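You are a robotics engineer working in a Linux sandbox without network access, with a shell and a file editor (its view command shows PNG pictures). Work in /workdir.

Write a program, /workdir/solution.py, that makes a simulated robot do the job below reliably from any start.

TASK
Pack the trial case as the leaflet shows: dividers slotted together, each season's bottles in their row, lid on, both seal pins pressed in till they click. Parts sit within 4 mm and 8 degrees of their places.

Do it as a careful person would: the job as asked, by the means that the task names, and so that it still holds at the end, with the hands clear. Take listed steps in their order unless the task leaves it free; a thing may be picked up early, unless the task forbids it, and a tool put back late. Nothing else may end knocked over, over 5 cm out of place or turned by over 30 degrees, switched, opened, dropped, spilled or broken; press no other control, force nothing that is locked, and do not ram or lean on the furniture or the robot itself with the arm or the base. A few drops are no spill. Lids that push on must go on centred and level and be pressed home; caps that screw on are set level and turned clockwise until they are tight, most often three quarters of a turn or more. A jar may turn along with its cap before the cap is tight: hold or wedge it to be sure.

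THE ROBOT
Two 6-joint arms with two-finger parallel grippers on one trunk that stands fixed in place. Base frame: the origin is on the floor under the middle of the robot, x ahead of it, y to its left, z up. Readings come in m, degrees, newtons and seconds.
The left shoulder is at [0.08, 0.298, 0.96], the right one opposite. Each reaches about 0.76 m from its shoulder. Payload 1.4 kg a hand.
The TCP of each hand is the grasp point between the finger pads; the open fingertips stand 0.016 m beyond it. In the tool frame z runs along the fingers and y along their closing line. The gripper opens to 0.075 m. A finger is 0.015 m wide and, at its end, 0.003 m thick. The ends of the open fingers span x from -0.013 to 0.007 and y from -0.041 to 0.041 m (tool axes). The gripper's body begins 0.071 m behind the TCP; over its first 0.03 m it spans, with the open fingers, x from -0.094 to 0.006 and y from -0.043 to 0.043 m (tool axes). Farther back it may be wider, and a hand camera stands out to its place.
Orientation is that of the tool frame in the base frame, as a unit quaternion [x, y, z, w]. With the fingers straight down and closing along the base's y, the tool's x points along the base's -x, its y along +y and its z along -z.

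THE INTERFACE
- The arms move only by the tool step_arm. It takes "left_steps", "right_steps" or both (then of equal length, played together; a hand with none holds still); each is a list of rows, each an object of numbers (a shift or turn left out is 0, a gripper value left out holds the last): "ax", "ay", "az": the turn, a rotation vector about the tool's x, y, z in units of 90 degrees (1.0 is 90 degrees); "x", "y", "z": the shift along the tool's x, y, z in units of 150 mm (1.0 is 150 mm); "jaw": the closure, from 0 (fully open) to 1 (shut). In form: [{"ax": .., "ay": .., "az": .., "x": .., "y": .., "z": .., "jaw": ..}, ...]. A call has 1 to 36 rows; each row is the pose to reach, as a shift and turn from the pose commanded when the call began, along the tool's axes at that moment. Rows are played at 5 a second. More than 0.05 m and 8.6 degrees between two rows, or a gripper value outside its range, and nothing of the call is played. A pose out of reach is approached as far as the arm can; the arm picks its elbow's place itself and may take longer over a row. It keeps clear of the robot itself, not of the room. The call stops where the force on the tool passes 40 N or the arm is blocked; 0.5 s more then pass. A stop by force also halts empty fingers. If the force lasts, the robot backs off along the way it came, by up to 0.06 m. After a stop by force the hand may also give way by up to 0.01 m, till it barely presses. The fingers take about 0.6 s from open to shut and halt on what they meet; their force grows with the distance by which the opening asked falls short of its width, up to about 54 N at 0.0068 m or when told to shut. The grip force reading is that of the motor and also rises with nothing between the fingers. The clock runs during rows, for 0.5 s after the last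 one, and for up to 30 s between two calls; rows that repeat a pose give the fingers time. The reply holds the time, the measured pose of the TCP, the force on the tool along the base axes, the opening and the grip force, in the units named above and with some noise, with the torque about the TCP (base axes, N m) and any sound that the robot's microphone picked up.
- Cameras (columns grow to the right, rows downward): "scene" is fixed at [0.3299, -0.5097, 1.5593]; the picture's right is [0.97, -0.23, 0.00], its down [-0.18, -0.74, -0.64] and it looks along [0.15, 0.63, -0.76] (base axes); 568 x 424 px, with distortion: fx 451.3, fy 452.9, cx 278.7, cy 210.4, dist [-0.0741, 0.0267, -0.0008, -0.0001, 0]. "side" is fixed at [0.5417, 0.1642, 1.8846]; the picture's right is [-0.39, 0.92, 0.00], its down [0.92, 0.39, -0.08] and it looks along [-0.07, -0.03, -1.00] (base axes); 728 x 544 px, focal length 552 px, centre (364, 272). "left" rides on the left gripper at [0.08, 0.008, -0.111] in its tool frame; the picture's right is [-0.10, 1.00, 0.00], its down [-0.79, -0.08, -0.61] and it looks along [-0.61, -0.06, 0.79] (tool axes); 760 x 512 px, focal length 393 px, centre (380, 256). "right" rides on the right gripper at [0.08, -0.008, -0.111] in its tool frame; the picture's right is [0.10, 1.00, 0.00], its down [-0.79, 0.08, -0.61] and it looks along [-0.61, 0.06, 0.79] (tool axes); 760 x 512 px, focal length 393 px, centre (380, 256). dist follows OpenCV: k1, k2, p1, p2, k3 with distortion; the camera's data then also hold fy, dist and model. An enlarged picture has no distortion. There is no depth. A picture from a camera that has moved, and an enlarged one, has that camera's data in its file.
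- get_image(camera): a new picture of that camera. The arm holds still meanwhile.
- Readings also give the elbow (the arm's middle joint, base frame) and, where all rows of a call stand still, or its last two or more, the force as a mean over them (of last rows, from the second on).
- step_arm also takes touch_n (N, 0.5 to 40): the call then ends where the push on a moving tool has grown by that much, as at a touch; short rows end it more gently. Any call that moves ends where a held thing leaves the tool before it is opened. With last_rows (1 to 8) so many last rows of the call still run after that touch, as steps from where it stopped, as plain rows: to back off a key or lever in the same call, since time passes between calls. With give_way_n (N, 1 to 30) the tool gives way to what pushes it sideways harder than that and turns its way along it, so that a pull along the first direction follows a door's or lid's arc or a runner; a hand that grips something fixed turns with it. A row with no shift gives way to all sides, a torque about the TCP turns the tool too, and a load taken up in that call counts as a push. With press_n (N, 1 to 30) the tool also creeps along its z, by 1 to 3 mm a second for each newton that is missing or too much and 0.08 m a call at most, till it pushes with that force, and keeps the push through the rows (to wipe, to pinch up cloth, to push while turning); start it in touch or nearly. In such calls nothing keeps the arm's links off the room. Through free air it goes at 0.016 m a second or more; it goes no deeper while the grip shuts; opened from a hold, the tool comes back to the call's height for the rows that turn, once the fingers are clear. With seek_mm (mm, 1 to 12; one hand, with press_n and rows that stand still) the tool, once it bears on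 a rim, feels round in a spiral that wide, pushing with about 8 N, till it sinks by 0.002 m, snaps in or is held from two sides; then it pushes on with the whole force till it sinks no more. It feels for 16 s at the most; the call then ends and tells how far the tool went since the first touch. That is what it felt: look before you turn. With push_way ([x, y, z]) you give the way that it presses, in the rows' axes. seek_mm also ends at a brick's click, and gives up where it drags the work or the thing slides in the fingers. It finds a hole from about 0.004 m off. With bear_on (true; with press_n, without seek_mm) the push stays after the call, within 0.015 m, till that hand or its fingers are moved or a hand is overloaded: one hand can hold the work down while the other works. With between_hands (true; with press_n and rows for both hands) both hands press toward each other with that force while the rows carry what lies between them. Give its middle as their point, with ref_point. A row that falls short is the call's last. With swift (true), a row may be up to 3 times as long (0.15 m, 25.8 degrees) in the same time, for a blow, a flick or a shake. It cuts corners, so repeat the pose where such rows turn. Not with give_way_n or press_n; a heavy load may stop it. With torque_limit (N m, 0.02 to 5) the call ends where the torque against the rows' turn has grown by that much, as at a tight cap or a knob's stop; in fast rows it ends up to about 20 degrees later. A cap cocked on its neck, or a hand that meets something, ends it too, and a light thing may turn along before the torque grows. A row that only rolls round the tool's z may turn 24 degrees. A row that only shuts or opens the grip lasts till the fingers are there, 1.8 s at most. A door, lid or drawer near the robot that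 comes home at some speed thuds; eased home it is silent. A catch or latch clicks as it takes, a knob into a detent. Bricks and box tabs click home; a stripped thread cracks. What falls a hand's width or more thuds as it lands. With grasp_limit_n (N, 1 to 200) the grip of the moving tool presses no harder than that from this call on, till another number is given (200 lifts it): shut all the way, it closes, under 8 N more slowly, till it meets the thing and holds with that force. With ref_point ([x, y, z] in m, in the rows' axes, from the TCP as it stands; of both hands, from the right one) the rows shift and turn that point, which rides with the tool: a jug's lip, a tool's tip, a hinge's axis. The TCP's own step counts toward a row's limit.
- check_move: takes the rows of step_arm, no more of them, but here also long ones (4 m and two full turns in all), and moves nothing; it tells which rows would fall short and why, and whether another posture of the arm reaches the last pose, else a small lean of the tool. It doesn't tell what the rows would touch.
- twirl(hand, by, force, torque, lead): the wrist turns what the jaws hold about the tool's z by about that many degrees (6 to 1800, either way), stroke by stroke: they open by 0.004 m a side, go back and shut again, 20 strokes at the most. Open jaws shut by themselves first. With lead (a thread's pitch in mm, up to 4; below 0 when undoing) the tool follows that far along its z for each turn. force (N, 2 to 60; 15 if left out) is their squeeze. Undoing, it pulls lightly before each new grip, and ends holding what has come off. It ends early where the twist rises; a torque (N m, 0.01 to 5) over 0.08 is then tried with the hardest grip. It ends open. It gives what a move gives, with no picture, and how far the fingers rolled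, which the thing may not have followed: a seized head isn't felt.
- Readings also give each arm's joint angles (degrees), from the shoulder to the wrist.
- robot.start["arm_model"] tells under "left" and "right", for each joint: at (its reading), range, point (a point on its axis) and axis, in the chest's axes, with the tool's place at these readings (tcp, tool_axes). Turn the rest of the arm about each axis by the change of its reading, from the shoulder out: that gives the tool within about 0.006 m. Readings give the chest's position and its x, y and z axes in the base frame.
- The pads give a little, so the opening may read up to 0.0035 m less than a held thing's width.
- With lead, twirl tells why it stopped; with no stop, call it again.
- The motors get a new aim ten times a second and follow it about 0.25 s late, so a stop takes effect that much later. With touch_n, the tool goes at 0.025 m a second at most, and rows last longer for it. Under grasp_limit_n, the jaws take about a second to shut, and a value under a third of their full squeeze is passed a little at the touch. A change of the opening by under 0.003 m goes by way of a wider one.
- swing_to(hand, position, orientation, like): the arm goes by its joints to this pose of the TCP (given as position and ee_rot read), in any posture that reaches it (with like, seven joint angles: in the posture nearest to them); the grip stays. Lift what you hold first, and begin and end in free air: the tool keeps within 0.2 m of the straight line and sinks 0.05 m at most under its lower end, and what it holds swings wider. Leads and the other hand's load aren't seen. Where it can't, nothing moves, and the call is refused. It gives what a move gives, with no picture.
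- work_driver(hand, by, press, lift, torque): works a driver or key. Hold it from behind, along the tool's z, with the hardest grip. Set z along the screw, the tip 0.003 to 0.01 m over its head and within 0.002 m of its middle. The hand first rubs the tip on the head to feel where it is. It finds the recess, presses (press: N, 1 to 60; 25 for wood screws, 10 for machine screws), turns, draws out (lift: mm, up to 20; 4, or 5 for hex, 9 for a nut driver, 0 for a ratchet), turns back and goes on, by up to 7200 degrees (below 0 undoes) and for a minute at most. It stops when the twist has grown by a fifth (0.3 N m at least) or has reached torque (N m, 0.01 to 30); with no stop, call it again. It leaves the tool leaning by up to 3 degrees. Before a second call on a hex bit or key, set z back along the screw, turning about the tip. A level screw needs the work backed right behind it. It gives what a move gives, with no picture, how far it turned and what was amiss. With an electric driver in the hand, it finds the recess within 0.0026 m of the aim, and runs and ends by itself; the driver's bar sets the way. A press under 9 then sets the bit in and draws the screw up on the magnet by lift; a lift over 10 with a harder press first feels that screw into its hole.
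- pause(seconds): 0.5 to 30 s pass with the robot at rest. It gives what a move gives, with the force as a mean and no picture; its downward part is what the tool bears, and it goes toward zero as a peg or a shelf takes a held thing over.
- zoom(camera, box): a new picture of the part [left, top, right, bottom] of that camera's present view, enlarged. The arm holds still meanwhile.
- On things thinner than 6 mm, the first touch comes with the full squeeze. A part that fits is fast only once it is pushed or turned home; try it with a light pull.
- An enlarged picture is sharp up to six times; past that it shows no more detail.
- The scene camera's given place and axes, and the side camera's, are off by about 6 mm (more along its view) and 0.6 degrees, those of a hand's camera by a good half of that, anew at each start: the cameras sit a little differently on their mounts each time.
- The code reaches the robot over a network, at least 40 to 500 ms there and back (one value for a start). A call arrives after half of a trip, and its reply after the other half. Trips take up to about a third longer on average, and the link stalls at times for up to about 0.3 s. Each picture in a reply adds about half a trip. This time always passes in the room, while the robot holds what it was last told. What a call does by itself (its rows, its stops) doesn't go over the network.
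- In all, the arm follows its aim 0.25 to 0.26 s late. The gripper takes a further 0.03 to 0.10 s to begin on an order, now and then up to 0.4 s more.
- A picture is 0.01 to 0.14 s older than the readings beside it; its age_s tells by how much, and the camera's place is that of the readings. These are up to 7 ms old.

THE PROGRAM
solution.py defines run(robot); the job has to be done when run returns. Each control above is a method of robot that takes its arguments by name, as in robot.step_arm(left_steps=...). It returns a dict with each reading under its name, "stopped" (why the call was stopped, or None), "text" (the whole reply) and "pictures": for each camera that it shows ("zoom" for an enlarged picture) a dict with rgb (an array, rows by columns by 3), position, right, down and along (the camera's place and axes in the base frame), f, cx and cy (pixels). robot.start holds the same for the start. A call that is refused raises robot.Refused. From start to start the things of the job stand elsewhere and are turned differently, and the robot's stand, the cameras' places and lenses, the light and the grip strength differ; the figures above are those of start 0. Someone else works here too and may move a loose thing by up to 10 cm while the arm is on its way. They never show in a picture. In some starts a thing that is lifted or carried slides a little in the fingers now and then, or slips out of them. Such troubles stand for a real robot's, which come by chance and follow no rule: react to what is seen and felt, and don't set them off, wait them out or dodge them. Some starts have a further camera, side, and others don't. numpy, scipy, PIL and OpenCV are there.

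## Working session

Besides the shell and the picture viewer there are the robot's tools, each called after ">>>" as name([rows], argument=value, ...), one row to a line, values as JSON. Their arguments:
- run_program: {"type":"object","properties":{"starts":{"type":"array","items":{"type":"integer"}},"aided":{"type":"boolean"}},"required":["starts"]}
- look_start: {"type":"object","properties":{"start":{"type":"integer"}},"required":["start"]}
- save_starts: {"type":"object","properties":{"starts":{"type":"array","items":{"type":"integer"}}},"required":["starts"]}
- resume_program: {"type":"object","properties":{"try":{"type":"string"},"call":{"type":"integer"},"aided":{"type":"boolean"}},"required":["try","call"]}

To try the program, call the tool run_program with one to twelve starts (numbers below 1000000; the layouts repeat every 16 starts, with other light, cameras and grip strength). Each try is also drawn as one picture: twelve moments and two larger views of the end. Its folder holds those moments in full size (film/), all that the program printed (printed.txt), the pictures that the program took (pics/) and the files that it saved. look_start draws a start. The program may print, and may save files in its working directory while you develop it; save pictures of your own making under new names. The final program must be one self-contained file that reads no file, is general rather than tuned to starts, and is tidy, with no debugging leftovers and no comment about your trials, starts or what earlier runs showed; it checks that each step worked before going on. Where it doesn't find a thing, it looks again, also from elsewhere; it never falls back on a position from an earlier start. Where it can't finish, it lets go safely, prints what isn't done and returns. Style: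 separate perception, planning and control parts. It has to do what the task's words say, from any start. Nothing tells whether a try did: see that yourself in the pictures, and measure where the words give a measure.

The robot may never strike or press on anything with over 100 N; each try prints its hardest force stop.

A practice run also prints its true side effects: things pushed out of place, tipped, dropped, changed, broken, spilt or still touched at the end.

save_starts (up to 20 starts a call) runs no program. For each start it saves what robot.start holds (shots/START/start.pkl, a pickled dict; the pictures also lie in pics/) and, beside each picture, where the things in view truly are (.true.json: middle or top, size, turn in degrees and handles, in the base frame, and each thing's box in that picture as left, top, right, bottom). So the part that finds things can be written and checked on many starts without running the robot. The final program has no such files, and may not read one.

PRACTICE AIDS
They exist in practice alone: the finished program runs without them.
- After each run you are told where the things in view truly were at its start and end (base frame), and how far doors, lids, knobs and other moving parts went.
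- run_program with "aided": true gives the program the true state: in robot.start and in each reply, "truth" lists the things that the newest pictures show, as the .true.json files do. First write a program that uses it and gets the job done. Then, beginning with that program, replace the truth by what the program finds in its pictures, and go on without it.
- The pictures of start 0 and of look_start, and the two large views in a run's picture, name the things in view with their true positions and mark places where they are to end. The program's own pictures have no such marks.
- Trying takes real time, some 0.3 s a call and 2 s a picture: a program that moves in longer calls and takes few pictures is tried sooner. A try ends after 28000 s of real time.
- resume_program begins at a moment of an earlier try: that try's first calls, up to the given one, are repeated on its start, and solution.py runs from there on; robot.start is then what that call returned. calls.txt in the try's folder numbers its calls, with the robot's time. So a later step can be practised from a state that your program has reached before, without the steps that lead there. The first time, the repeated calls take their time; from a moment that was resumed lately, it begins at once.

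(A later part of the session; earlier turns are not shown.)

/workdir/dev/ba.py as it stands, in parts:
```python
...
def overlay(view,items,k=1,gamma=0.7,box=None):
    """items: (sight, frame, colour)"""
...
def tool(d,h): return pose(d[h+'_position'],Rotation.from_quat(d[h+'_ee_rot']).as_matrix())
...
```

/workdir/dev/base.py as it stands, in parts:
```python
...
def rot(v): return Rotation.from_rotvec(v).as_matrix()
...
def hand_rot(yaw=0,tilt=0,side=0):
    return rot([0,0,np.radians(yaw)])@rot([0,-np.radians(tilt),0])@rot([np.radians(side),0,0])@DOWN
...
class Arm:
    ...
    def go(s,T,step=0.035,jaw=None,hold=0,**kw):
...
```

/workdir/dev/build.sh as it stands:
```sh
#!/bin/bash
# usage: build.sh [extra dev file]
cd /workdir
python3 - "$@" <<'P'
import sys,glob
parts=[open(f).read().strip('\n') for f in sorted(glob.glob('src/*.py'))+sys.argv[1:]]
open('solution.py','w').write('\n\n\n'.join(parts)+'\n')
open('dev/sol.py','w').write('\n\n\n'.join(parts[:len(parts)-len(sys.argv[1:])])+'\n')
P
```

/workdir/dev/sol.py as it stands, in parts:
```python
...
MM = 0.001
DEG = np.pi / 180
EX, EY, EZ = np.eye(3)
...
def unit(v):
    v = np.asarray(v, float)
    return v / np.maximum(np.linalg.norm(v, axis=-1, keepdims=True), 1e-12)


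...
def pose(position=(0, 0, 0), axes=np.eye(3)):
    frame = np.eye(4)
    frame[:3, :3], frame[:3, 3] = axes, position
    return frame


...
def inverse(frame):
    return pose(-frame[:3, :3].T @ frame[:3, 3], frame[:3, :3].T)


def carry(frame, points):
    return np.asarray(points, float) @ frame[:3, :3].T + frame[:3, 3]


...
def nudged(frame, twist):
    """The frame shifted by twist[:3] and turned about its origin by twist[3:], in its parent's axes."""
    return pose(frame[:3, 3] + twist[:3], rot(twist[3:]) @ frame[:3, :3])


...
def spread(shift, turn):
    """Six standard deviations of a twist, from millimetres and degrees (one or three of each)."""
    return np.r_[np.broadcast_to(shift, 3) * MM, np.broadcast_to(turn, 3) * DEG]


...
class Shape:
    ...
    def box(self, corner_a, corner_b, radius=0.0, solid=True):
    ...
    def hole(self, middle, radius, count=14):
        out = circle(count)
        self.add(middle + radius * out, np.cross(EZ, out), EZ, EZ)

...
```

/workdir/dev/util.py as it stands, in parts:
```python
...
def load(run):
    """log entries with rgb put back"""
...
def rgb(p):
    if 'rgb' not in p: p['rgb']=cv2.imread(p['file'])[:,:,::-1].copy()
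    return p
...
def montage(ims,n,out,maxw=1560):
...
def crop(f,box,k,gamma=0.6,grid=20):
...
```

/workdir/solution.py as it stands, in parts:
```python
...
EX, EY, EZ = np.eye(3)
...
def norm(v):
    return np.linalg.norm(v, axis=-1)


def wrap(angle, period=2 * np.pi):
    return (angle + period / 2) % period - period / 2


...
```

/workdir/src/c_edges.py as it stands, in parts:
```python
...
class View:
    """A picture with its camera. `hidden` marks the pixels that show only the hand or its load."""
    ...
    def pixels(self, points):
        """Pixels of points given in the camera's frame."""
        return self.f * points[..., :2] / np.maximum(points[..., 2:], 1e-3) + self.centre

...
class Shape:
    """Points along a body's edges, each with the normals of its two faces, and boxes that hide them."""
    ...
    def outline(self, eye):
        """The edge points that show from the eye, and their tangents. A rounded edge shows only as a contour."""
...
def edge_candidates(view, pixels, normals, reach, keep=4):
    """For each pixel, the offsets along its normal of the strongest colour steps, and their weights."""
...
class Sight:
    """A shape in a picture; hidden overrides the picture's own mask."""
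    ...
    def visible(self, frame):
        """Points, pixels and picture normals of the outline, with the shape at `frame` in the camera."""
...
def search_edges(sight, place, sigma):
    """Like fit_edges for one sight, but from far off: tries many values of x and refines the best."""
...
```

View /workdir/tmp/a.png

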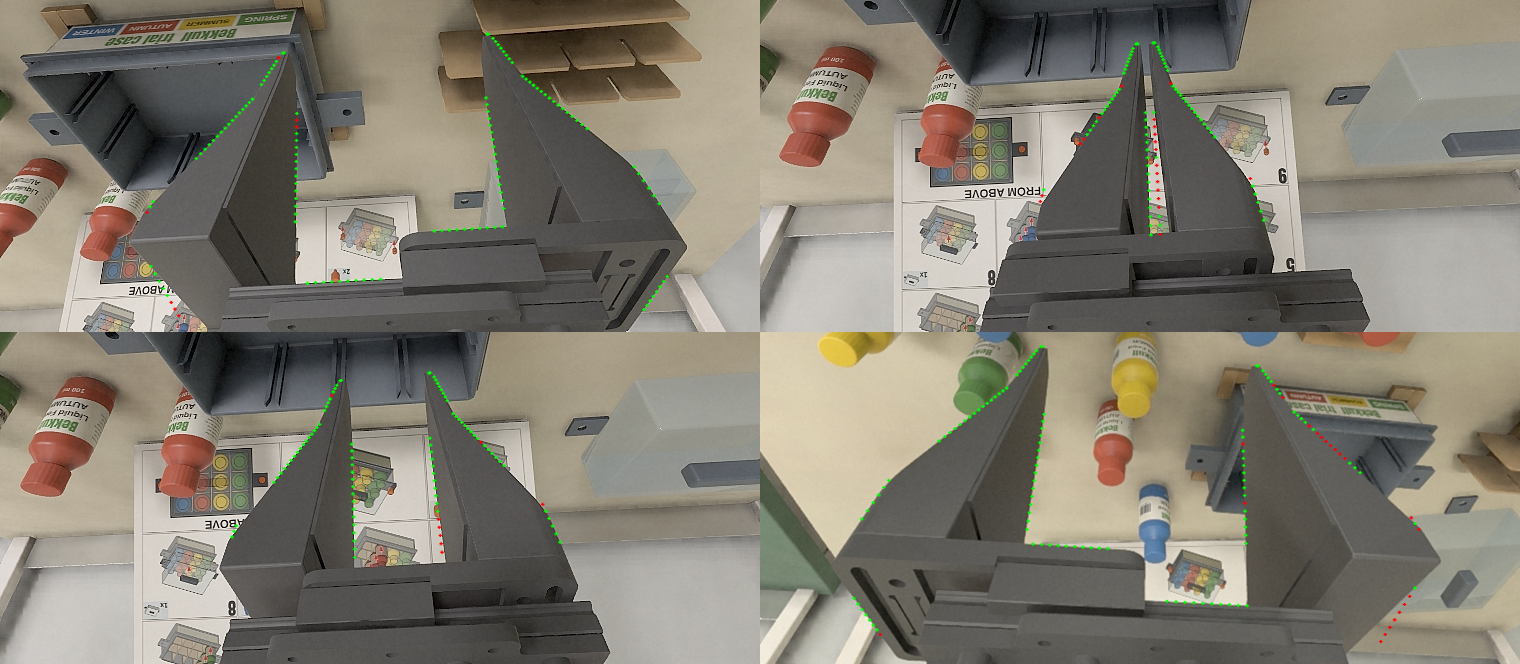

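```bash
cd /workdir/dev; cat >> ba.py <<'E'
from scipy.spatial import cKDTree
def bundle2(build,par,free,groups,iters=6,reach=3,prior=2.0):
    """groups: dict(x,sigma,place(x)->frames,items=[(view,arg,hidden)])"""
    p0=np.array([par[k] for k in free])
    for it in range(iters):
        H=np.eye(len(free))/prior**2; g=-(np.array([par[k] for k in free])-p0)/prior**2; blocks=[]; res=[]; cache={}
        for o in groups:
            sg=o['sigma']; F=o['place'](o['x']); FM=[o['place'](o['x']+1e-3*e) for e in np.diag(sg)]
            A=np.eye(len(sg)); gc=-o['x']/sg; B=np.zeros((len(sg),len(free))); sup=[]
            for i,(v,key,hid) in enumerate(o['items']):
                if key not in cache: cache[key]=[build(par,key)]+[build({**par,k:par[k]+1e-4},key) for k in free]
                S=cache[key]; T=F[i]; eye=inverse(T)[:3,3]
                P,px,n=Sight(v,S[0],hid).visible(T)
                if len(P)<10: continue
                Jp=np.zeros((len(P),len(free)))
                for c,s in enumerate(S[1:]):
                    Q=s.outline(eye)[0]
                    dd,ii=cKDTree(Q).query(P); j=np.sum((v.pixels(carry(T,Q[ii]))-px)*n,1)/1e-4; j[dd>1e-6]=0; Jp[:,c]=j
                Jc=np.array([np.sum((v.pixels(carry(f[i],P))-px)*n,1)/1e-3 for f in FM]).T
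                off,st=edge_candidates(v,px,n,reach)
                wd=max(0.7,reach/2*0.7**it)
                w=st*np.exp(-0.5*(off/wd)**2); w/=w.sum(1,keepdims=True)+0.25
                W=w.sum(1); b=(w*off).sum(1); sup.append(((abs(off)<1.2)&(st>0.15)).any(1).mean())
                A+=Jc.T@(W[:,None]*Jc); B+=Jc.T@(W[:,None]*Jp); gc+=Jc.T@b
                H+=Jp.T@(W[:,None]*Jp); g+=Jp.T@b
            A=np.linalg.inv(A); H-=B.T@A@B; g-=B.T@A@gc; blocks.append((o,A,B,gc,sg)); res+=sup; o['sup']=np.mean(sup) if sup else 0; o['doubt']=np.sqrt(np.diag(A))*sg
        dp=np.linalg.solve(H,g)
        for k,d in zip(free,dp): par[k]+=d
        for o,A,B,gc,sg in blocks: o['x']=o['x']+sg*(A@(gc-B@dp))
    print('support',np.mean(res).round(3),' '.join(f'{k}={par[k]:.2f}({s:.2f})' for k,s in zip(free,np.sqrt(np.diag(np.linalg.inv(H))))))
    return par
E
cat > g2.py <<'E'
from ba import *
def build(p,arg):
    w,m=arg; w=w*500
    S=Shape()
    def L(a,b,n):
        a=np.array(a)*[1,m,1]*MM; b=np.array(b)*[1,m,1]*MM
        S.add(a+(b-a)*((np.arange(n)+.5)/n)[:,None],unit(b-a),EX,EX)
    for s,c in((-1,'a'),(1,'b')):
        if s<0 or w>12: L((p['xi0'],s*(w+p['yi0']),6),(p['xi1'],s*(w+p['yi1']),-30),16)
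        L((p['xt'],s*(w+p['yt']),12),(p['xt'],s*(w+p['yk']),-7),8)
        L((p['xt'],s*(w+p['yk2']),-14),(p['xb'],s*(w+p['yb'+c]),-42),16)
        L((p['xt'],s*(w+0.8),p['zt']),(p['xt'],s*(w+2),p['zt']),2)
    L((p['xb'],-w-p['yc'],-55),(p['xb'],-w-p['yc'],-59),3)
    L((p['xb'],w+p['yc'],-54),(p['xb'],w+p['yc'],-65),6)
    if w>30:
        L((p['xb'],w-29,p['zc']),(p['xb'],w-12,p['zc']),10)
        L((p['xr'],-19,p['zr']),(p['xr'],0,p['zr']),10)
        L((-4,-w-p['yc'],p['zd']),(-28,-w-p['yc'],p['ze']),8)
        L((-6,w+p['yc'],p['zf']),(-26,w+p['yc'],p['zg']),8)
    if w<4:
        L((p['xr'],28,p['zr']),(p['xr'],38,p['zr']),10)
    return S
par=dict(xi0=-21,xi1=-45,yi0=0.5,yi1=1.5,xt=-1.5,yt=3.5,yk=7.3,yk2=9.5,xb=-1.5,yba=20.3,ybb=21.6,zt=16,yc=24.6,zc=-62.7,zr=-70.8,xr=-4,zd=-60.3,ze=-60.3,zf=-68,zg=-68)
if __name__=='__main__':
    G=[]
    def add(dps,h,name):
        items=[(View(rgb(p)),(round(d[h+'_width'],3),1 if h=='left' else -1),None) for d,p in dps]
        M=inverse(tool(dps[0][0],h))@items[0][0].pose
        place=lambda x:[inverse(nudged(M,x))]*len(items)
        f=search_edges(Sight(items[0][0],build(par,items[0][1])),place,spread(3,0.4))
        G.append(dict(x=f.x,sigma=spread(3,0.35),place=place,items=items,name=name,M=M))
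    for s in (2,1,0):
        log=load(f'../runs/005_start{s}')
        add([(log[i-1][2],log[i][2]['pictures']['left']) for i in (40,36,32,34,3)],'left',f'r{s}')
    bundle2(build,par,list(par),G,iters=10,reach=6,prior=4)
    for s in range(3,32):
        d=pickle.load(open(f'../shots/{s}/start.pkl','rb'))
        for h in('left','right'): add([(d,d['pictures'][h])],h,f'{s}{h}')
    bundle2(build,par,list(par),G,iters=8,prior=4)
    bundle2(build,par,list(par),G,iters=8,prior=4)
    E=np.array([o['x']/spread(1,1) for o in G])
    for o,e in list(zip(G,E))[:10]: print(o['name'],e.round(2),round(o['sup'],2),(o['doubt']/spread(1,1)).round(2))
    for k in (3,4): print(E[k::2].mean(0),E[k::2].std(0))
    montage([overlay(v,[(Sight(v,build(par,a)),o['place'](o['x'])[0])],box=(0,180,760,512)) for o,i in [(G[0],1),(G[0],2),(G[0],3),(G[4],0)] for v,a,_ in o['items'][i:i+1]],2,'../tmp/a.png')
E
time python3 g2.py
```

```text
support 0.922 xi0=-17.95(1.60) xi1=-50.63(1.58) yi0=-0.04(0.13) yi1=2.09(0.13) xt=1.88(1.30) yt=3.80(0.21) yk=7.18(0.20) yk2=9.16(0.44) xb=2.67(1.28) yba=19.88(0.43) ybb=20.47(0.44) zt=16.31(1.06) yc=24.72(0.08) zc=-63.30(1.02) zr=-70.03(1.37) xr=-4.46(2.15) zd=-61.87(1.03) ze=-61.92(1.04) zf=-69.18(1.03) zg=-69.16(1.04)
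support 0.92 xi0=-13.01(0.65) xi1=-45.41(0.63) yi0=-0.07(0.09) yi1=2.00(0.09) xt=5.80(0.39) yt=3.47(0.10) yk=6.83(0.10) yk2=8.44(0.18) xb=6.40(0.39) yba=19.43(0.18) ybb=19.58(0.18) zt=14.50(0.40) yc=24.88(0.08) zc=-64.84(0.37) zr=-71.42(0.42) xr=-0.95(0.55) zd=-63.20(0.37) ze=-63.20(0.38) zf=-70.55(0.37) zg=-70.51(0.38)
support 0.919 xi0=-12.65(0.65) xi1=-45.02(0.63) yi0=-0.08(0.09) yi1=1.98(0.09) xt=6.00(0.39) yt=3.43(0.10) yk=6.79(0.10) yk2=8.35(0.18) xb=6.58(0.39) yba=19.36(0.19) ybb=19.50(0.18) zt=14.31(0.40) yc=24.88(0.08) zc=-65.01(0.37) zr=-71.61(0.42) xr=-0.71(0.55) zd=-63.37(0.37) ze=-63.37(0.38) zf=-70.71(0.38) zg=-70.68(0.38)
r2 [ 7.45 -1.92 -2.63  0.    0.2   0.14] 0.94 [0.09 0.19 0.09 0.05 0.06 0.07]
r1 [ 1.61  3.19 -1.59 -0.51  0.09  0.13] 0.92 [0.08 0.18 0.08 0.05 0.06 0.07]
r0 [-0.08  0.13 -1.86  0.28 -0.06 -0.56] 0.91 [0.08 0.18 0.08 0.05 0.05 0.07]
3left [-2.58  4.69 -0.03 -0.1   0.    0.03] 0.95 [0.15 0.65 0.14 0.14 0.09 0.22]
3right [-0.6  -3.36  1.58  0.19 -0.21 -0.07] 0.85 [0.15 0.65 0.15 0.14 0.1  0.22]
4left [-2.12 -1.95  0.94  0.02 -0.09  0.04] 0.95 [0.13 0.63 0.13 0.13 0.09 0.22]
4right [ 3.38 -0.04  0.57 -0.01  0.    0.08] 0.93 [0.16 0.65 0.15 0.13 0.1  0.22]
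5left [ 0.59  1.34  0.24  0.5   0.02 -0.2 ] 0.95 [0.15 0.64 0.15 0.13 0.1  0.22]
5right [-3.58 -1.29  6.08  0.63 -0.   -0.18] 0.6 [0.23 0.74 0.23 0.16 0.16 0.27]
6left [-2.88 -0.65 -2.2   0.18 -0.04 -0.06] 0.91 [0.15 0.67 0.14 0.15 0.09 0.22]
[-0.3413  0.0099 -0.3652  0.0543  0.0013 -0.0397] [3.5497 1.9388 3.2161 0.194  0.1899 0.1382]
[ 0.0053 -1.0851  0.6355 -0.0341  0.0104  0.0151] [2.3853 1.8185 3.029  0.2158 0.2018 0.132 ]
real	0m46.284s
user	0m45.066s
sys	0m1.532s
```

View /workdir/tmp/a.png

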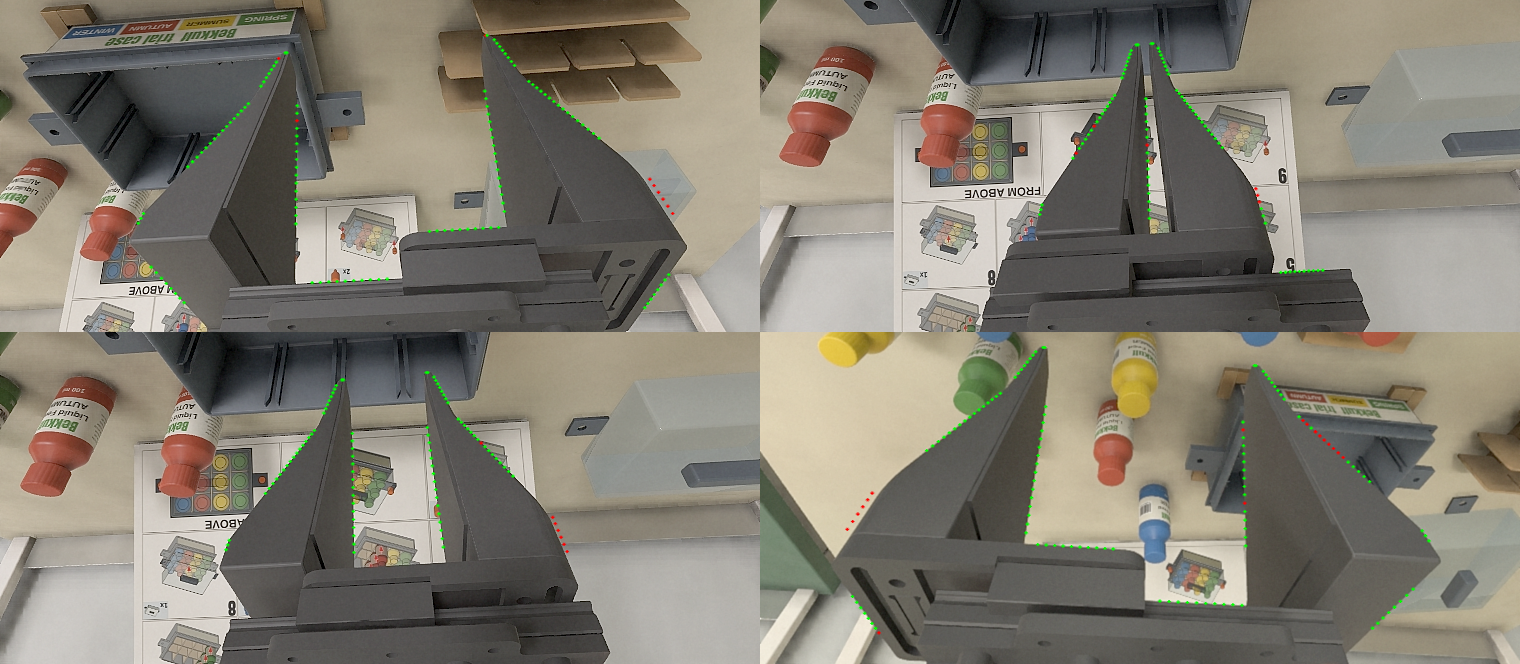

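```bash
cd /workdir/dev
cat > c1.py <<'E'
from ba import *
def build(p,arg):
    S=Shape(4.137*MM); q={k:v*MM for k,v in p.items()}
    for s in(-1,1):
        S.box((s*q['xi'],-q['yo'],0),(s*q['xo'],q['yo'],q['zr']),q['r'])
        S.box((-q['xo'],s*q['yi'],0),(q['xo'],s*q['yo'],q['zr']),q['r'])
        S.box((-q['xe'],s*q['yl'],q['ze0']),(q['xe'],s*q['ye'],q['ze']))
        S.hole(np.array([0,s*q['yh'],q['ze']]),q['rh'])
        for t in(-1,1):
            for x in(-q['pitch']/2,q['pitch']/2): S.box((x+t*q['g0'],s*q['yrib'],q['zf']),(x+t*q['g1'],s*q['yi'],q['zr']-0.008))
            for y in(-q['pitch'],0,q['pitch']): S.box((s*q['xrib'],y+t*q['g0'],q['zf']),(s*q['xi'],y+t*q['g1'],q['zr']-0.008))
    S.box((-q['xl'],-q['yl'],q['zl0']),(q['xl'],q['yl'],q['zl']),solid=False)
    for s in(-1,1):
        S.solids.append(np.sort([(s*q['xo'],-q['yl']+1e-4,q['zl0']+1e-4),(s*(q['xl']-1e-4),q['yl']-1e-4,q['zl']-1e-4)],0))
        S.solids.append(np.sort([(-q['xl']+1e-4,s*q['yo'],q['zl0']+1e-4),(q['xl']-1e-4,s*(q['yl']-1e-4),q['zl']-1e-4)],0))
    return S
par=dict(xi=67.5,yi=90.5,xo=72.5,yo=95.5,zr=60,r=2,xe=16,ye=135,ze0=44,ze=50,yh=122,rh=3.5,pitch=46,g0=1.8,g1=3.8,yrib=86.5,xrib=63.5,zf=4,xl=76.5,yl=99,zl0=47,zl=50)
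MX={2:[7.45,-1.92,-2.63,0,.2,.14],1:[1.61,3.19,-1.59,-.51,.09,.13],0:[-.08,.13,-1.86,.28,-.06,-.56]}
if __name__=='__main__':
    G=[]
    for s in (2,1,0):
        log=load(f'../runs/005_start{s}'); L=min(t['centre'] for t in log[0][2]['truth'] if t['name']=='long divider')
        C=pose([L[0]+0.027,L[1]-0.27,0.74]); M=None
        for i in range(1,37):
            if 'left' not in log[i][2]['pictures']: continue
            v=View(rgb(log[i][2]['pictures']['left'])); T=tool(log[i-1][2],'left')
            if M is None: M=nudged(inverse(T)@v.pose,np.array(MX[s])*spread(1,1))
            place=lambda x,T=T,M=M,C=C:[inverse(nudged(T,x)@M)@C]
            f=search_edges(Sight(v,build(par,0)),place,spread(7,[1.5,1.5,4]))
            G.append(dict(x=f.x,sigma=spread(20,10),place=place,items=[(v,0,None)],name=f'{s}_{i}',T=T,q=log[i-1][2]['left_joint angles']))
    free=[k for k in par if k not in('ze','pitch','zf')]
    bundle2(build,par,free,G,iters=8,reach=5,prior=3)
    bundle2(build,par,free,[g for g in G if g['sup']>0.5],iters=6,reach=3,prior=3)
    for o in G: print(o['name'],(o['x']/spread(1,1)).round(2),(o['T'][:3,:3].T@o['x'][3:]/DEG).round(2),round(o['sup'],2),o['q'])
    montage([overlay(v,[(Sight(v,build(par,a)),o['place'](o['x'])[0])],box=(0,0,760,400)) for o in [G[1],G[2],G[6],G[9],G[17],G[33]] for v,a,_ in o['items']],2,'../tmp/a.png')
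E
time python3 c1.py
```

```text
support 0.745 xi=67.41(0.03) yi=90.84(0.03) xo=71.02(0.03) yo=94.47(0.03) zr=62.27(0.04) r=1.69(0.07) xe=15.95(0.02) ye=135.04(0.05) ze0=42.59(0.06) yh=122.29(0.05) rh=3.34(0.02) g0=1.82(0.01) g1=1.86(0.01) yrib=86.67(0.02) xrib=63.51(0.02) xl=75.82(0.03) yl=99.41(0.03) zl0=45.01(0.06) zl=49.99(0.05)
support 0.748 xi=67.29(0.03) yi=90.75(0.03) xo=71.08(0.03) yo=94.51(0.03) zr=63.02(0.04) r=2.80(0.06) xe=15.98(0.02) ye=135.05(0.05) ze0=42.71(0.06) yh=122.29(0.05) rh=3.35(0.02) g0=1.81(0.01) g1=1.86(0.01) yrib=86.63(0.02) xrib=63.51(0.02) xl=75.82(0.02) yl=99.41(0.03) zl0=45.15(0.06) zl=50.17(0.04)
2_3 [-10.15  17.1   -1.58  -0.34  -2.41   1.63] [-0.08 -2.42 -1.66] 0.82 [17.1, 19.0, 0.0, 92.6, 54.1, 94.2, 16.6]
2_5 [-7.29 16.09 -4.1   0.33 -1.51  1.14] [-0.34 -1.51 -1.14] 0.66 [14.5, 41.6, 0.0, 70.3, 67.9, 90.1, 14.5]
2_7 [-9.76 17.57 -1.49 -0.23 -2.29  1.62] [-0.19 -2.29 -1.62] 0.81 [15.6, 28.3, 0.0, 91.5, 45.9, 93.8, 15.1]
2_9 [-9.92 16.89  1.46 -0.7  -1.92  1.78] [-0.28 -1.93 -1.88] 0.76 [17.5, 17.0, 0.0, 110.8, 23.5, 98.3, 15.3]
2_11 [-10.88  15.34   0.96  -0.51  -2.06   1.65] [-0.39 -2.06 -1.68] 0.82 [15.5, 28.0, 0.0, 95.1, 27.6, 97.6, 13.5]
2_13 [-8.92 18.22 -2.8  -0.1  -2.53  1.56] [ 1.39 -1.88 -1.84] 0.81 [14.6, 31.8, 0.0, 85.4, 56.9, 98.3, 53.7]
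2_15 [-9.3  18.54 -1.54  0.42 -2.48  1.44] [ 2.48 -0.66 -1.35] 0.76 [10.5, 22.2, 0.0, 102.0, 46.2, 91.8, 100.1]
2_17 [-10.54  17.99  -2.6   -0.5   -2.35   1.56] [-1.38 -2.12 -1.34] 0.79 [16.5, 32.3, 0.0, 84.9, 53.5, 86.1, -22.9]
2_19 [-11.19  18.92  -3.6   -0.44  -2.46   1.61] [-2.69 -0.46 -1.17] 0.76 [17.7, 32.2, 0.0, 84.9, 59.9, 80.8, -71.9]
2_21 [-10.85  17.71  -3.78  -0.9   -2.45   1.42] [-2.46 -0.9  -1.41] 0.77 [22.6, 31.9, 0.0, 90.2, 58.1, 89.8, -67.6]
2_23 [-11.83  18.24  -2.82  -0.49  -2.36   1.46] [-2.65 -0.49 -0.82] 0.67 [14.9, 35.8, 0.0, 81.8, 58.3, 75.8, -74.5]
2_25 [-10.09  16.8   -1.77  -0.08  -2.32   1.4 ] [-0.3  -2.32 -1.37] 0.84 [9.6, 27.1, 0.0, 97.0, 41.4, 92.4, 8.9]
2_27 [-10.02  16.14  -1.98  -0.58  -2.41   1.58] [ 0.13 -2.42 -1.67] 0.82 [22.0, 31.3, 0.0, 89.4, 45.1, 95.4, 21.0]
2_29 [-9.93 14.37  1.51 -0.22 -0.94  2.91] [-1.01 -0.95 -2.74] 0.66 [15.8, 30.4, 0.0, 101.5, 24.3, 96.3, 14.4]
2_32 [-9.95 17.14 -1.8  -0.25 -2.37  1.57] [-0.16 -2.37 -1.58] 0.8 [15.9, 27.6, 0.0, 92.6, 45.5, 94.1, 15.4]
2_34 [-9.88 17.12 -1.76 -0.32 -2.39  1.56] [-0.09 -2.39 -1.6 ] 0.81 [15.9, 27.6, 0.0, 92.1, 46.2, 94.1, 15.4]
2_36 [-10.29  19.45  -3.86   0.72  -2.72   1.44] [-0.73 -2.72 -1.44] 0.69 [-1.7, 15.4, 0.0, 103.4, 61.1, 90.0, -1.8]
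1_3 [-10.81  18.99  -6.68   0.03   2.31   2.18] [-0.61  2.31 -2.1 ] 0.84 [1.7, 5.1, 0.0, 109.4, 50.2, 90.4, 1.9]
1_5 [-9.79 19.54 -4.56  0.49  2.1   2.19] [-0.5   2.1  -2.18] 0.7 [1.5, 27.3, 0.0, 93.0, 59.2, 90.0, 1.5]
1_7 [-10.69  19.96  -6.91  -0.     2.3    2.22] [-0.56  2.3  -2.15] 0.81 [1.7, 14.6, 0.0, 110.7, 40.0, 90.4, 1.6]
1_9 [-10.36  19.16  -9.47  -0.31   2.43   2.48] [-0.96  2.43 -2.3 ] 0.82 [1.9, 2.9, 0.0, 127.6, 19.7, 90.9, 1.6]
1_11 [-10.32  20.77  -9.48  -0.69   2.28   2.09] [-0.46  2.28 -2.15] 0.81 [1.9, 15.1, 0.0, 113.2, 21.2, 90.9, 1.6]
1_13 [-8.56 20.91 -3.44 -0.55  2.83  2.76] [-1.86  2.52 -2.47] 0.69 [0.4, 18.4, 0.0, 105.1, 48.8, 96.5, 39.8]
1_15 [-8.95 19.91 -8.51  0.24  2.48  2.16] [-2.48 -0.59 -2.09] 0.79 [-6.2, 11.1, 0.0, 116.8, 42.4, 88.9, 83.7]
1_17 [-11.15  21.55  -5.82   0.12   2.72   2.27] [ 1.22  2.18 -2.53] 0.71 [3.1, 18.8, 0.0, 105.0, 48.2, 84.0, -36.1]
1_19 [-12.35  17.9   -6.69   0.9    2.42   2.36] [ 1.99  0.9  -2.73] 0.77 [4.2, 18.4, 0.0, 105.4, 55.6, 80.3, -85.4]
1_21 [-11.35  18.05  -6.36   1.49   2.21   2.36] [ 2.22  1.48 -2.36] 0.68 [9.7, 16.5, 0.0, 112.7, 51.1, 90.1, -80.3]
1_23 [-12.31  16.69  -7.05   0.7    2.61   1.94] [ 2.02  0.71 -2.54] 0.78 [1.5, 23.7, 0.0, 100.9, 54.7, 75.1, -88.3]
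1_25 [-15.44  18.4  -11.55  -0.61  -0.77   2.17] [ 0.03 -0.78 -2.25] 0.59 [-5.7, 16.2, 0.0, 112.2, 36.9, 88.3, -5.9]
1_27 [-9.98 21.82 -6.87  0.37  2.27  2.17] [-0.91  2.27 -2.01] 0.79 [9.4, 16.4, 0.0, 111.8, 36.8, 92.2, 8.8]
1_29 [-10.04  19.38  -8.61  -0.44   2.47   2.03] [-0.48  2.47 -2.02] 0.72 [1.9, 17.8, 0.0, 120.7, 16.2, 90.9, 1.9]
1_32 [-10.47  19.92  -7.08  -0.09   2.32   2.21] [-0.46  2.32 -2.16] 0.8 [1.7, 14.6, 0.0, 111.1, 39.7, 90.5, 1.6]
1_34 [-10.42  19.36  -7.07   0.01   2.38   2.08] [-0.54  2.37 -2.02] 0.8 [1.6, 14.6, 0.0, 111.1, 39.7, 90.3, 1.5]
1_36 [-9.31 15.17 -5.11 -0.85  1.86  1.98] [ 0.85  1.86 -1.98] 0.6 [-21.3, 9.3, 0.0, 110.8, 60.1, 89.9, -21.1]
0_3 [-10.43  19.67  -2.97   1.37  -1.4   -3.11] [-0.52 -1.4   3.36] 0.81 [8.0, 27.7, 0.0, 80.3, 57.3, 92.0, 7.9]
0_5 [-10.54  18.41  -5.46   0.64  -1.52  -3.56] [-0.67 -1.54  3.55] 0.71 [7.2, 55.0, 0.0, 46.8, 78.5, 90.3, 7.0]
0_7 [-10.54  19.75  -3.63   1.47  -1.46  -2.99] [-0.67 -1.44  3.27] 0.77 [7.6, 37.2, 0.0, 77.7, 50.5, 91.8, 7.4]
0_9 [-10.74  18.45  -0.87   2.3   -1.17  -2.35] [-0.81 -1.17  3.19] 0.72 [8.5, 24.3, 0.0, 100.8, 25.2, 94.1, 7.4]
0_11 [-11.55  17.52  -1.76   2.18  -1.31  -2.69] [-0.53 -1.31  3.43] 0.77 [7.7, 36.0, 0.0, 82.1, 32.0, 93.8, 6.8]
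0_13 [-11.99  18.31  -4.18   0.89  -1.09  -3.53] [ 0.64 -1.41  3.47] 0.81 [6.7, 40.7, 0.0, 70.8, 61.3, 97.4, 45.7]
0_15 [-12.61  16.68  -3.61   1.24  -1.1   -3.45] [ 1.09 -0.64  3.61] 0.81 [2.3, 31.2, 0.0, 89.1, 50.1, 90.4, 92.1]
0_17 [-8.17 19.79 -2.83  1.22 -1.43 -3.09] [-1.27 -0.32  3.37] 0.69 [8.5, 41.5, 0.0, 69.7, 60.0, 84.7, -30.9]
0_19 [-7.46 13.54 -4.89  0.96 -2.25 -3.23] [-1.67  0.95  3.57] 0.8 [9.5, 41.2, 0.0, 70.5, 66.6, 80.4, -80.0]
0_21 [-7.29 17.26 -4.73 -0.16 -1.67 -3.3 ] [-1.66 -0.13  3.3 ] 0.67 [13.7, 38.9, 0.0, 79.3, 62.2, 89.7, -76.3]
0_23 [-10.26  15.27  -4.42   0.31  -3.16  -2.95] [-2.3   0.28  3.66] 0.73 [7.3, 46.1, 0.0, 64.9, 66.7, 75.2, -82.3]
0_25 [-10.44  19.28  -3.81   1.28  -1.4   -3.42] [-0.38 -1.37  3.64] 0.69 [1.9, 36.5, 0.0, 82.5, 46.2, 90.0, 1.4]
0_27 [-10.91  18.5   -3.55   1.32  -1.56  -3.11] [-0.46 -1.52  3.37] 0.75 [13.4, 38.8, 0.0, 78.0, 48.2, 93.0, 12.7]
0_29 [-12.07  18.5   -0.93   1.4   -0.52  -3.39] [ 0.15 -0.51  3.67] 0.51 [7.7, 38.1, 0.0, 89.5, 27.9, 93.2, 7.0]
0_32 [-10.72  19.22  -3.31   1.45  -1.43  -3.08] [-0.62 -1.43  3.35] 0.78 [7.7, 36.2, 0.0, 79.1, 50.1, 92.0, 7.5]
0_34 [-10.5   19.4   -3.32   1.36  -1.43  -3.09] [-0.52 -1.44  3.33] 0.78 [7.8, 36.2, 0.0, 78.6, 50.5, 92.0, 7.5]
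0_36 [-10.41  21.14  -4.45   0.92  -1.61  -3.54] [-0.92 -1.6   3.55] 0.61 [-8.8, 27.6, 0.0, 86.7, 65.8, 89.9, -8.9]
real	2m50.784s
user	2m49.412s
sys	0m1.722s
```

View /workdir/tmp/a.png

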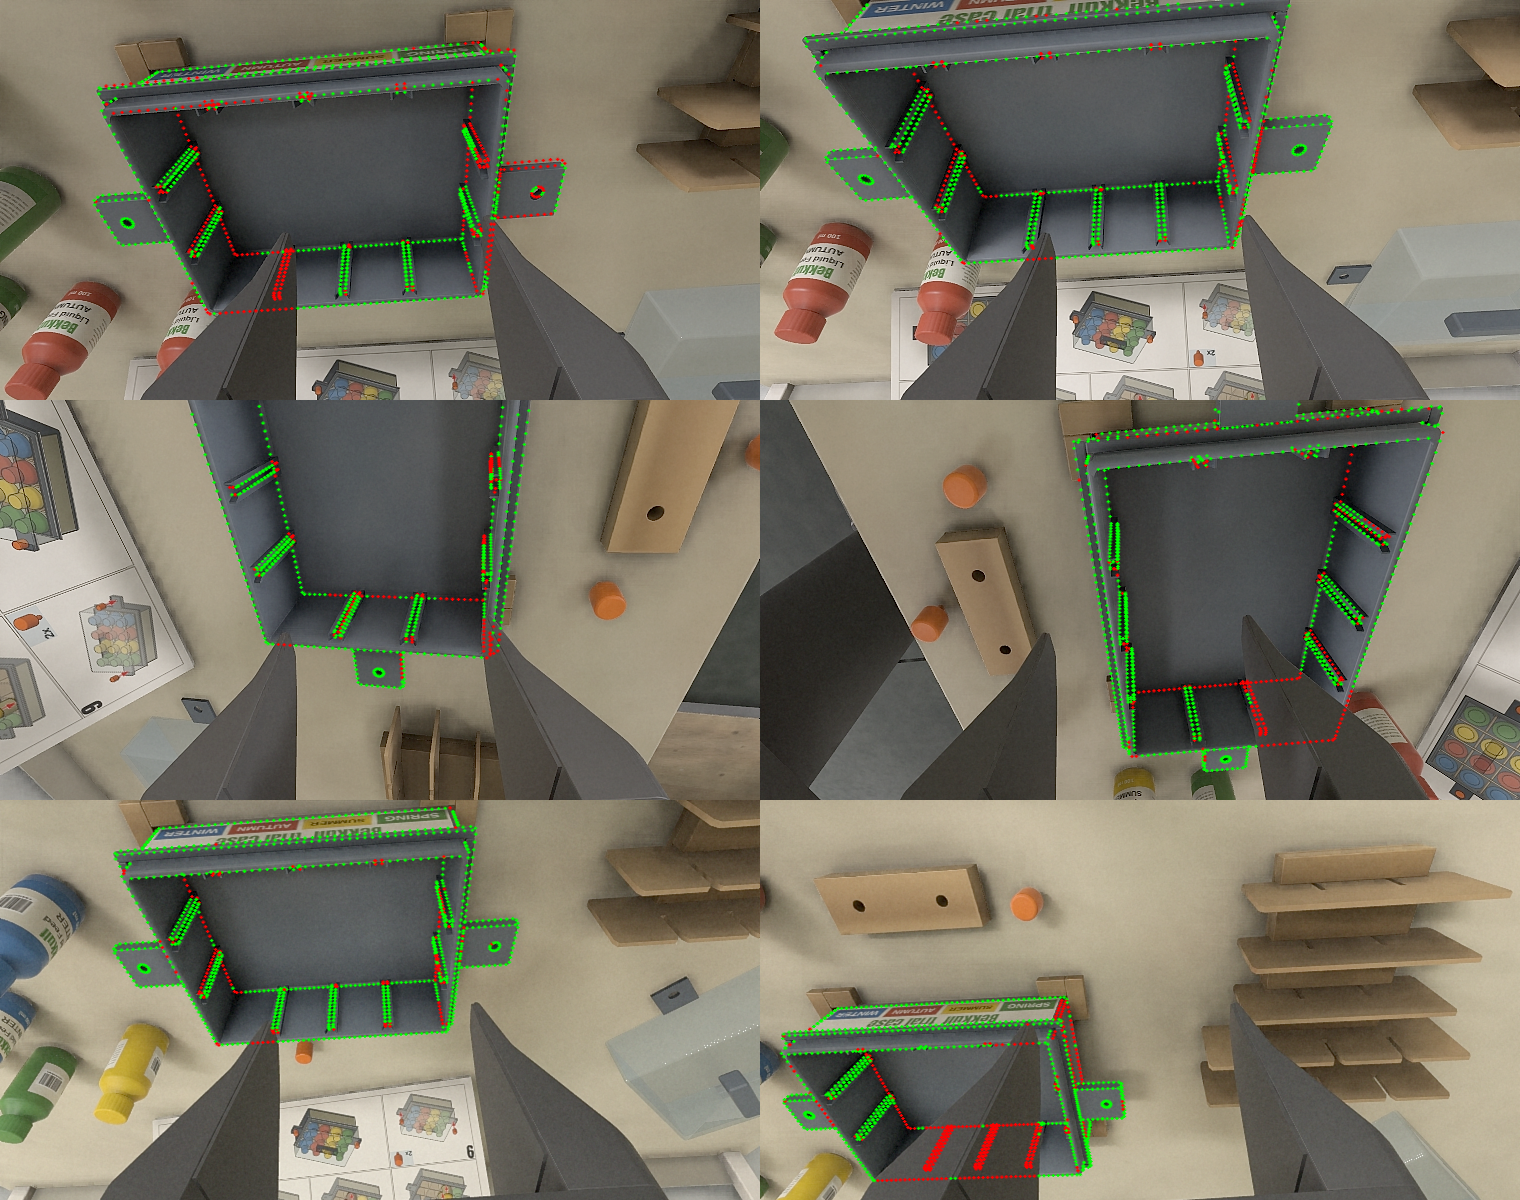

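```bash
cd /workdir; cat > src/f_kinematics.py <<'E'
# ======================================================================================
# Planning: the arms' reach and errors
# ======================================================================================

FINGERS_DOWN = np.diag([-1.0, 1.0, -1.0])


def hand_axes(yaw=0.0, tilt=0.0, lean=0.0):
    """Tool axes: fingers down, swung ahead by tilt and to the side by lean, heading along yaw."""
    return rot(yaw * EZ) @ rot(-tilt * EY) @ rot(lean * EX) @ FINGERS_DOWN


class Linkage:
    """An arm's joints: a swivel, three parallel hinges, a side hinge and a roll."""

    JOINTS = [0, 1, 3, 4, 5, 6]

    def __init__(self, start, side):
        model = start["arm_model"][side]
        chest = pose(start["chest position"], np.array(start["chest axes"]).T)
        self.angles = np.array(model["at"])[self.JOINTS] * DEG
        self.limits = np.array(model["range"])[self.JOINTS] * DEG
        self.points = carry(chest, model["point"])[self.JOINTS]
        self.axes = unit(np.array(model["axis"])[self.JOINTS] @ chest[:3, :3].T)
        tool = chest @ pose(model["tcp"], np.array(model["tool_axes"]).T)
        self.foot, shoulder, elbow, wrist, side_hinge, roll = self.points
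        crossing = roll + self.axes[5] * (self.axes[5] @ (side_hinge - roll))
        self.shoulder = np.array([norm((shoulder - self.foot)[:2]), shoulder[2]])
        self.lengths = norm(elbow - shoulder), norm(wrist - elbow), norm(crossing - wrist)
        self.crossing = carry(inverse(tool), crossing)
        angles, _, axes, _ = self.posture(tool)
        self.signs = np.sign(np.sum(axes * self.axes, -1))
        self.zeros = self.angles - self.signs * angles

    def posture(self, tools):
        """Geometric joint angles, joint places and axes for tool frames, and the length the arm has to spare."""
        tools = np.asarray(tools)
        upper, fore, hand = self.lengths
        fingers, closing = tools[..., :3, 2], tools[..., :3, 1]
        crossing = tools[..., :3, :3] @ self.crossing + tools[..., :3, 3]
        out = unit((crossing - self.foot) * [1, 1, 0])
        hinge = np.cross(EZ, out)
        side = unit(np.cross(hinge, fingers))
        link = np.cross(side, hinge)
        wrist = crossing - hand * link
        shoulder = self.foot * [1, 1, 0] + self.shoulder[0] * out + self.shoulder[1] * EZ
        span = norm(wrist - shoulder)
        bend = np.arccos(np.clip((span ** 2 - upper ** 2 - fore ** 2) / (2 * upper * fore), -1, 1))

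        def angle(v, a, b):
            return np.arctan2(np.sum(v * b, -1), np.sum(v * a, -1))

        lift = angle(wrist - shoulder, EZ, out) - np.arctan2(fore * np.sin(bend), upper + fore * np.cos(bend))
        elbow = shoulder + upper * (np.sin(lift)[..., None] * out + np.cos(lift)[..., None] * EZ)
        angles = [angle(out, EX, EY), lift, bend, wrap(angle(link, EZ, out) - lift - bend),
                  angle(fingers, link, -hinge), angle(closing, np.cross(fingers, side), -side)]
        places = [np.broadcast_to(self.foot, wrist.shape), shoulder, elbow, wrist, crossing, crossing]
        axes = [np.broadcast_to(EZ, wrist.shape), hinge, hinge, hinge, side, fingers]
        return np.stack(angles, -1), np.stack(places, -2), np.stack(axes, -2), upper + fore - span

    def ease(self, tools):
        """How far inside its reach the arm is: 0 at a joint's end or fully stretched, 1 comfortably within."""
        angles, _, _, spare = self.posture(tools)
        angles = self.zeros + self.signs * angles
        room = np.minimum(angles - self.limits[:, 0], self.limits[:, 1] - angles).min(-1)
        return np.minimum(room / (20 * DEG), spare / 0.05)

    def error_slopes(self, tool):
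        """The twist of the tool for each joint's offset, and for the sag of shoulder and elbow under gravity."""
        _, places, axes, _ = self.posture(tool)
        slopes = np.c_[np.cross(axes, tool[:3, 3] - places), axes].T
        levers = norm((places[4] - places[1:3])[:, :2]) / 0.4
        return np.c_[slopes, slopes[:, 1:3] * levers]
E
dev/build.sh; cd dev; sed -i 's/^    for o in G: print.*/    pickle.dump([(o["name"],o["T"],o["x"],o["sup"],o["q"]) for o in G],open("c1.pkl","wb"))/' c1.py
cat > k1.py <<'E'
from ba import *
for s in (2,):
  log=load(f'../runs/005_start{s}')
  for h in ('left','right'):
    K=Linkage(log[0][2],h); print(K.signs,K.zeros/DEG,K.lengths,K.crossing)
    for i in (2,12,14,18,22,39,49)[:7 if h=='left' else 1]:
        T=tool(log[i][2],h); a=K.posture(T)[0]
        print(((K.zeros+K.signs*a)/DEG-np.array(log[i][2][h+'_joint angles'])[K.JOINTS]).round(1),K.ease(T))
E
python3 k1.py
cat > e2.py <<'E'
def main(robot):
    tr=robot.start['truth']
    L=min([t['centre'] for t in tr if t['name']=='long divider'])
    C=np.array([L[0]+0.017,L[1]-0.25,0.74])
    a=Arm(robot,'left'); b=Arm(robot,'right')
    def shot(p,yaw=0,tilt=0,side=0,jaw=None,zoom=()):
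        a.go(pose(C+p,hand_rot(yaw,tilt,side)),jaw=jaw,hold=2)
        r=robot.get_image(camera='left'); P=r['pictures']['left']
        for X,k in zoom:
            d=C+X-P['position']; u=380+P['f']*(d@P['right'])/(d@P['along']); v=256+P['f']*(d@P['down'])/(d@P['along'])
            u=np.clip(u,380/k,760-380/k); v=np.clip(v,256/k,512-256/k)
            robot.zoom(camera='left',box=[float(t) for t in (u-380/k,v-256/k,u+380/k,v+256/k)])
    shot([-0.03,0,0.19],0,15,zoom=[((0,0,0.05),1.8),((-0.04,0.1,0.04),3.5),((-0.04,-0.1,0.04),3.5)])
    shot([-0.05,0.1,0.10],0,30,zoom=[((-0.04,0.1,0.04),2)])
    shot([0.08,-0.13,0.14],-10,30,zoom=[((0.143,-0.173,0.05),3)])
    shot([0.143,-0.173,0.14],-20,20,zoom=[((0.143,-0.173,0.06),2.5)])
    shot([0,-0.05,0.14],-90,0,zoom=[((0,-0.09,0.04),3)])
    shot([0,0.12,0.11],-90,15,zoom=[((0,0.1,0.04),2)])
    shot([-0.14,0.07,0.14],0,10)
    shot([-0.14,0.07,0.08],0,30,zoom=[((-0.14,0.07,0.02),3)])
    shot([-0.14,0.07,0.08],0,0,zoom=[((-0.14,0.07,0.02),3)])
    shot([-0.14,0.07,0.14],0,10)
    shot([-0.13,0.25,0.10],0,30,zoom=[((-0.125,0.25,0.03),2)])
    shot([0.0,0.25,0.13],60,15,zoom=[((0,0.25,0.03),1.5)])
    shot([0.1,0.28,0.14],20,30,zoom=[((0.18,0.17,0.0),3)])
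    shot([0.2,0.31,0.14],20,35,zoom=[((0.2,0.31,0.07),2.5)])
    shot([0.15,0.25,0.15],70,35,zoom=[((0.2,0.31,0.07),2.5)])
    shot([0.1,0.28,0.2],20,25)
E
cd ..; cat dev/base.py dev/e2.py > solution.py
```

```text
[-1.  1.  1.  1. -1. -1.] [  0.0254   0.0044  13.7555 -13.7607  89.993    0.0073] (np.float64(0.2639772153678509), np.float64(0.252299465273282), np.float64(0.07396968787607724)) [-0.044   0.0001 -0.1663]
[ 0.   0.1 -0.   0.  -0.  -0. ] 1.6943039855693591
[-0.   0.1 -0.2  0.1 -0.   0. ] 1.5517244400215489
[-0.   0.1 -0.1  0.1 -0.  -0. ] 0.8967729672428976
[-0.1  0.1 -0.1  0.1 -0.  -0. ] 1.4000865943848144
[ 0.1  0.1 -0.1  0.   0.1 -0.1] 1.4829370246546507
[ 0.1  0.1 -0.1  0.1  0.   0.1] 1.840815195420263
[-0.   0.  -0.  -0.1 -0.1 -0. ] 1.0629206531353494
[1. 1. 1. 1. 1. 1.] [ -0.0223   0.0268  13.7408 -13.7628  90.0015  -0.0048] (np.float64(0.26398746201304024), np.float64(0.25226840889604224), np.float64(0.0740088327262457)) [-0.0439  0.     -0.1663]
[ 0.  -0.  -0.   0.   0.1  0.1] 0.6738189739244922
```

>>> run_program(starts=[2], aided=true)

```text
start 2: the program ran to its end; ended at 56 s after 47 calls; force stops 0; side effects: none; picture: runs/006_start2/film.png
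truly, at the start (base frame, m): long divider middle [0.443, 0.44, 0.774], turned -90.0 degrees; long divider middle [0.479, 0.44, 0.774], turned -90.0 degrees; short divider middle [0.335, 0.44, 0.774], turned -90.0 degrees; short divider middle [0.371, 0.44, 0.774], turned -90.0 degrees; short divider middle [0.407, 0.44, 0.774], turned -90.0 degrees; spring feed bottle middle [0.572, -0.158, 0.789], turned 140.0 degrees; spring feed bottle middle [0.48, -0.069, 0.789], turned -33.0 degrees; spring feed bottle middle [0.503, -0.242, 0.789], turned -35.0 degrees; summer feed bottle middle [0.348, -0.21, 0.789], turned 43.0 degrees; summer feed bottle middle [0.403, -0.061, 0.789], turned -158.0 degrees; summer feed bottle middle [0.498, -0.384, 0.789], turned -126.0 degrees; autumn feed bottle middle [0.603, 0.017, 0.789], turned -63.0 degrees; autumn feed bottle middle [0.588, -0.08, 0.789], turned -100.0 degrees; autumn feed bottle middle [0.32, 0.031, 0.789], turned 177.0 degrees; winter feed bottle middle [0.439, -0.142, 0.789], turned 10.0 degrees; winter feed bottle middle [0.617, -0.236, 0.789], turned 149.0 degrees
truly, at the end (base frame, m): long divider middle [0.443, 0.44, 0.774], turned -90.0 degrees; long divider middle [0.479, 0.44, 0.774], turned -90.0 degrees; short divider middle [0.335, 0.44, 0.774], turned -90.0 degrees; short divider middle [0.371, 0.44, 0.774], turned -90.0 degrees; short divider middle [0.407, 0.44, 0.774], turned -90.0 degrees; spring feed bottle middle [0.572, -0.158, 0.789], turned 140.0 degrees; spring feed bottle middle [0.48, -0.069, 0.789], turned -33.0 degrees; spring feed bottle middle [0.503, -0.242, 0.789], turned -35.0 degrees; summer feed bottle middle [0.348, -0.21, 0.789], turned 43.0 degrees; summer feed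 bottle middle [0.403, -0.061, 0.789], turned -158.0 degrees; summer feed bottle middle [0.498, -0.384, 0.789], turned -126.0 degrees; autumn feed bottle middle [0.603, 0.017, 0.789], turned -63.0 degrees; autumn feed bottle middle [0.588, -0.08, 0.789], turned -100.0 degrees; autumn feed bottle middle [0.32, 0.031, 0.789], turned 177.0 degrees; winter feed bottle middle [0.439, -0.142, 0.789], turned 10.0 degrees; winter feed bottle middle [0.617, -0.236, 0.789], turned 149.0 degrees
```

```bash
cd /workdir/dev; python3 - <<'E'
from util import *
log=load('../runs/006_start2')
Z=[(i,d['pictures']['zoom']['file']) for i,(n,k,d) in enumerate(log) if n=='zoom']
print([i for i,f in Z])
ims=[]
for j in (1,4,7,8,10,12,13,11):
    im=cv2.imread(Z[j][1]); cv2.putText(im,str(Z[j][0]),(5,20),0,0.7,(0,0,255),2); ims.append(im)
montage(ims[:4],2,'../tmp/a.png');montage(ims[4:],2,'../tmp/b.png')
E
```

```text
[3, 4, 5, 8, 11, 14, 17, 20, 25, 28, 33, 36, 39, 42, 45]
```

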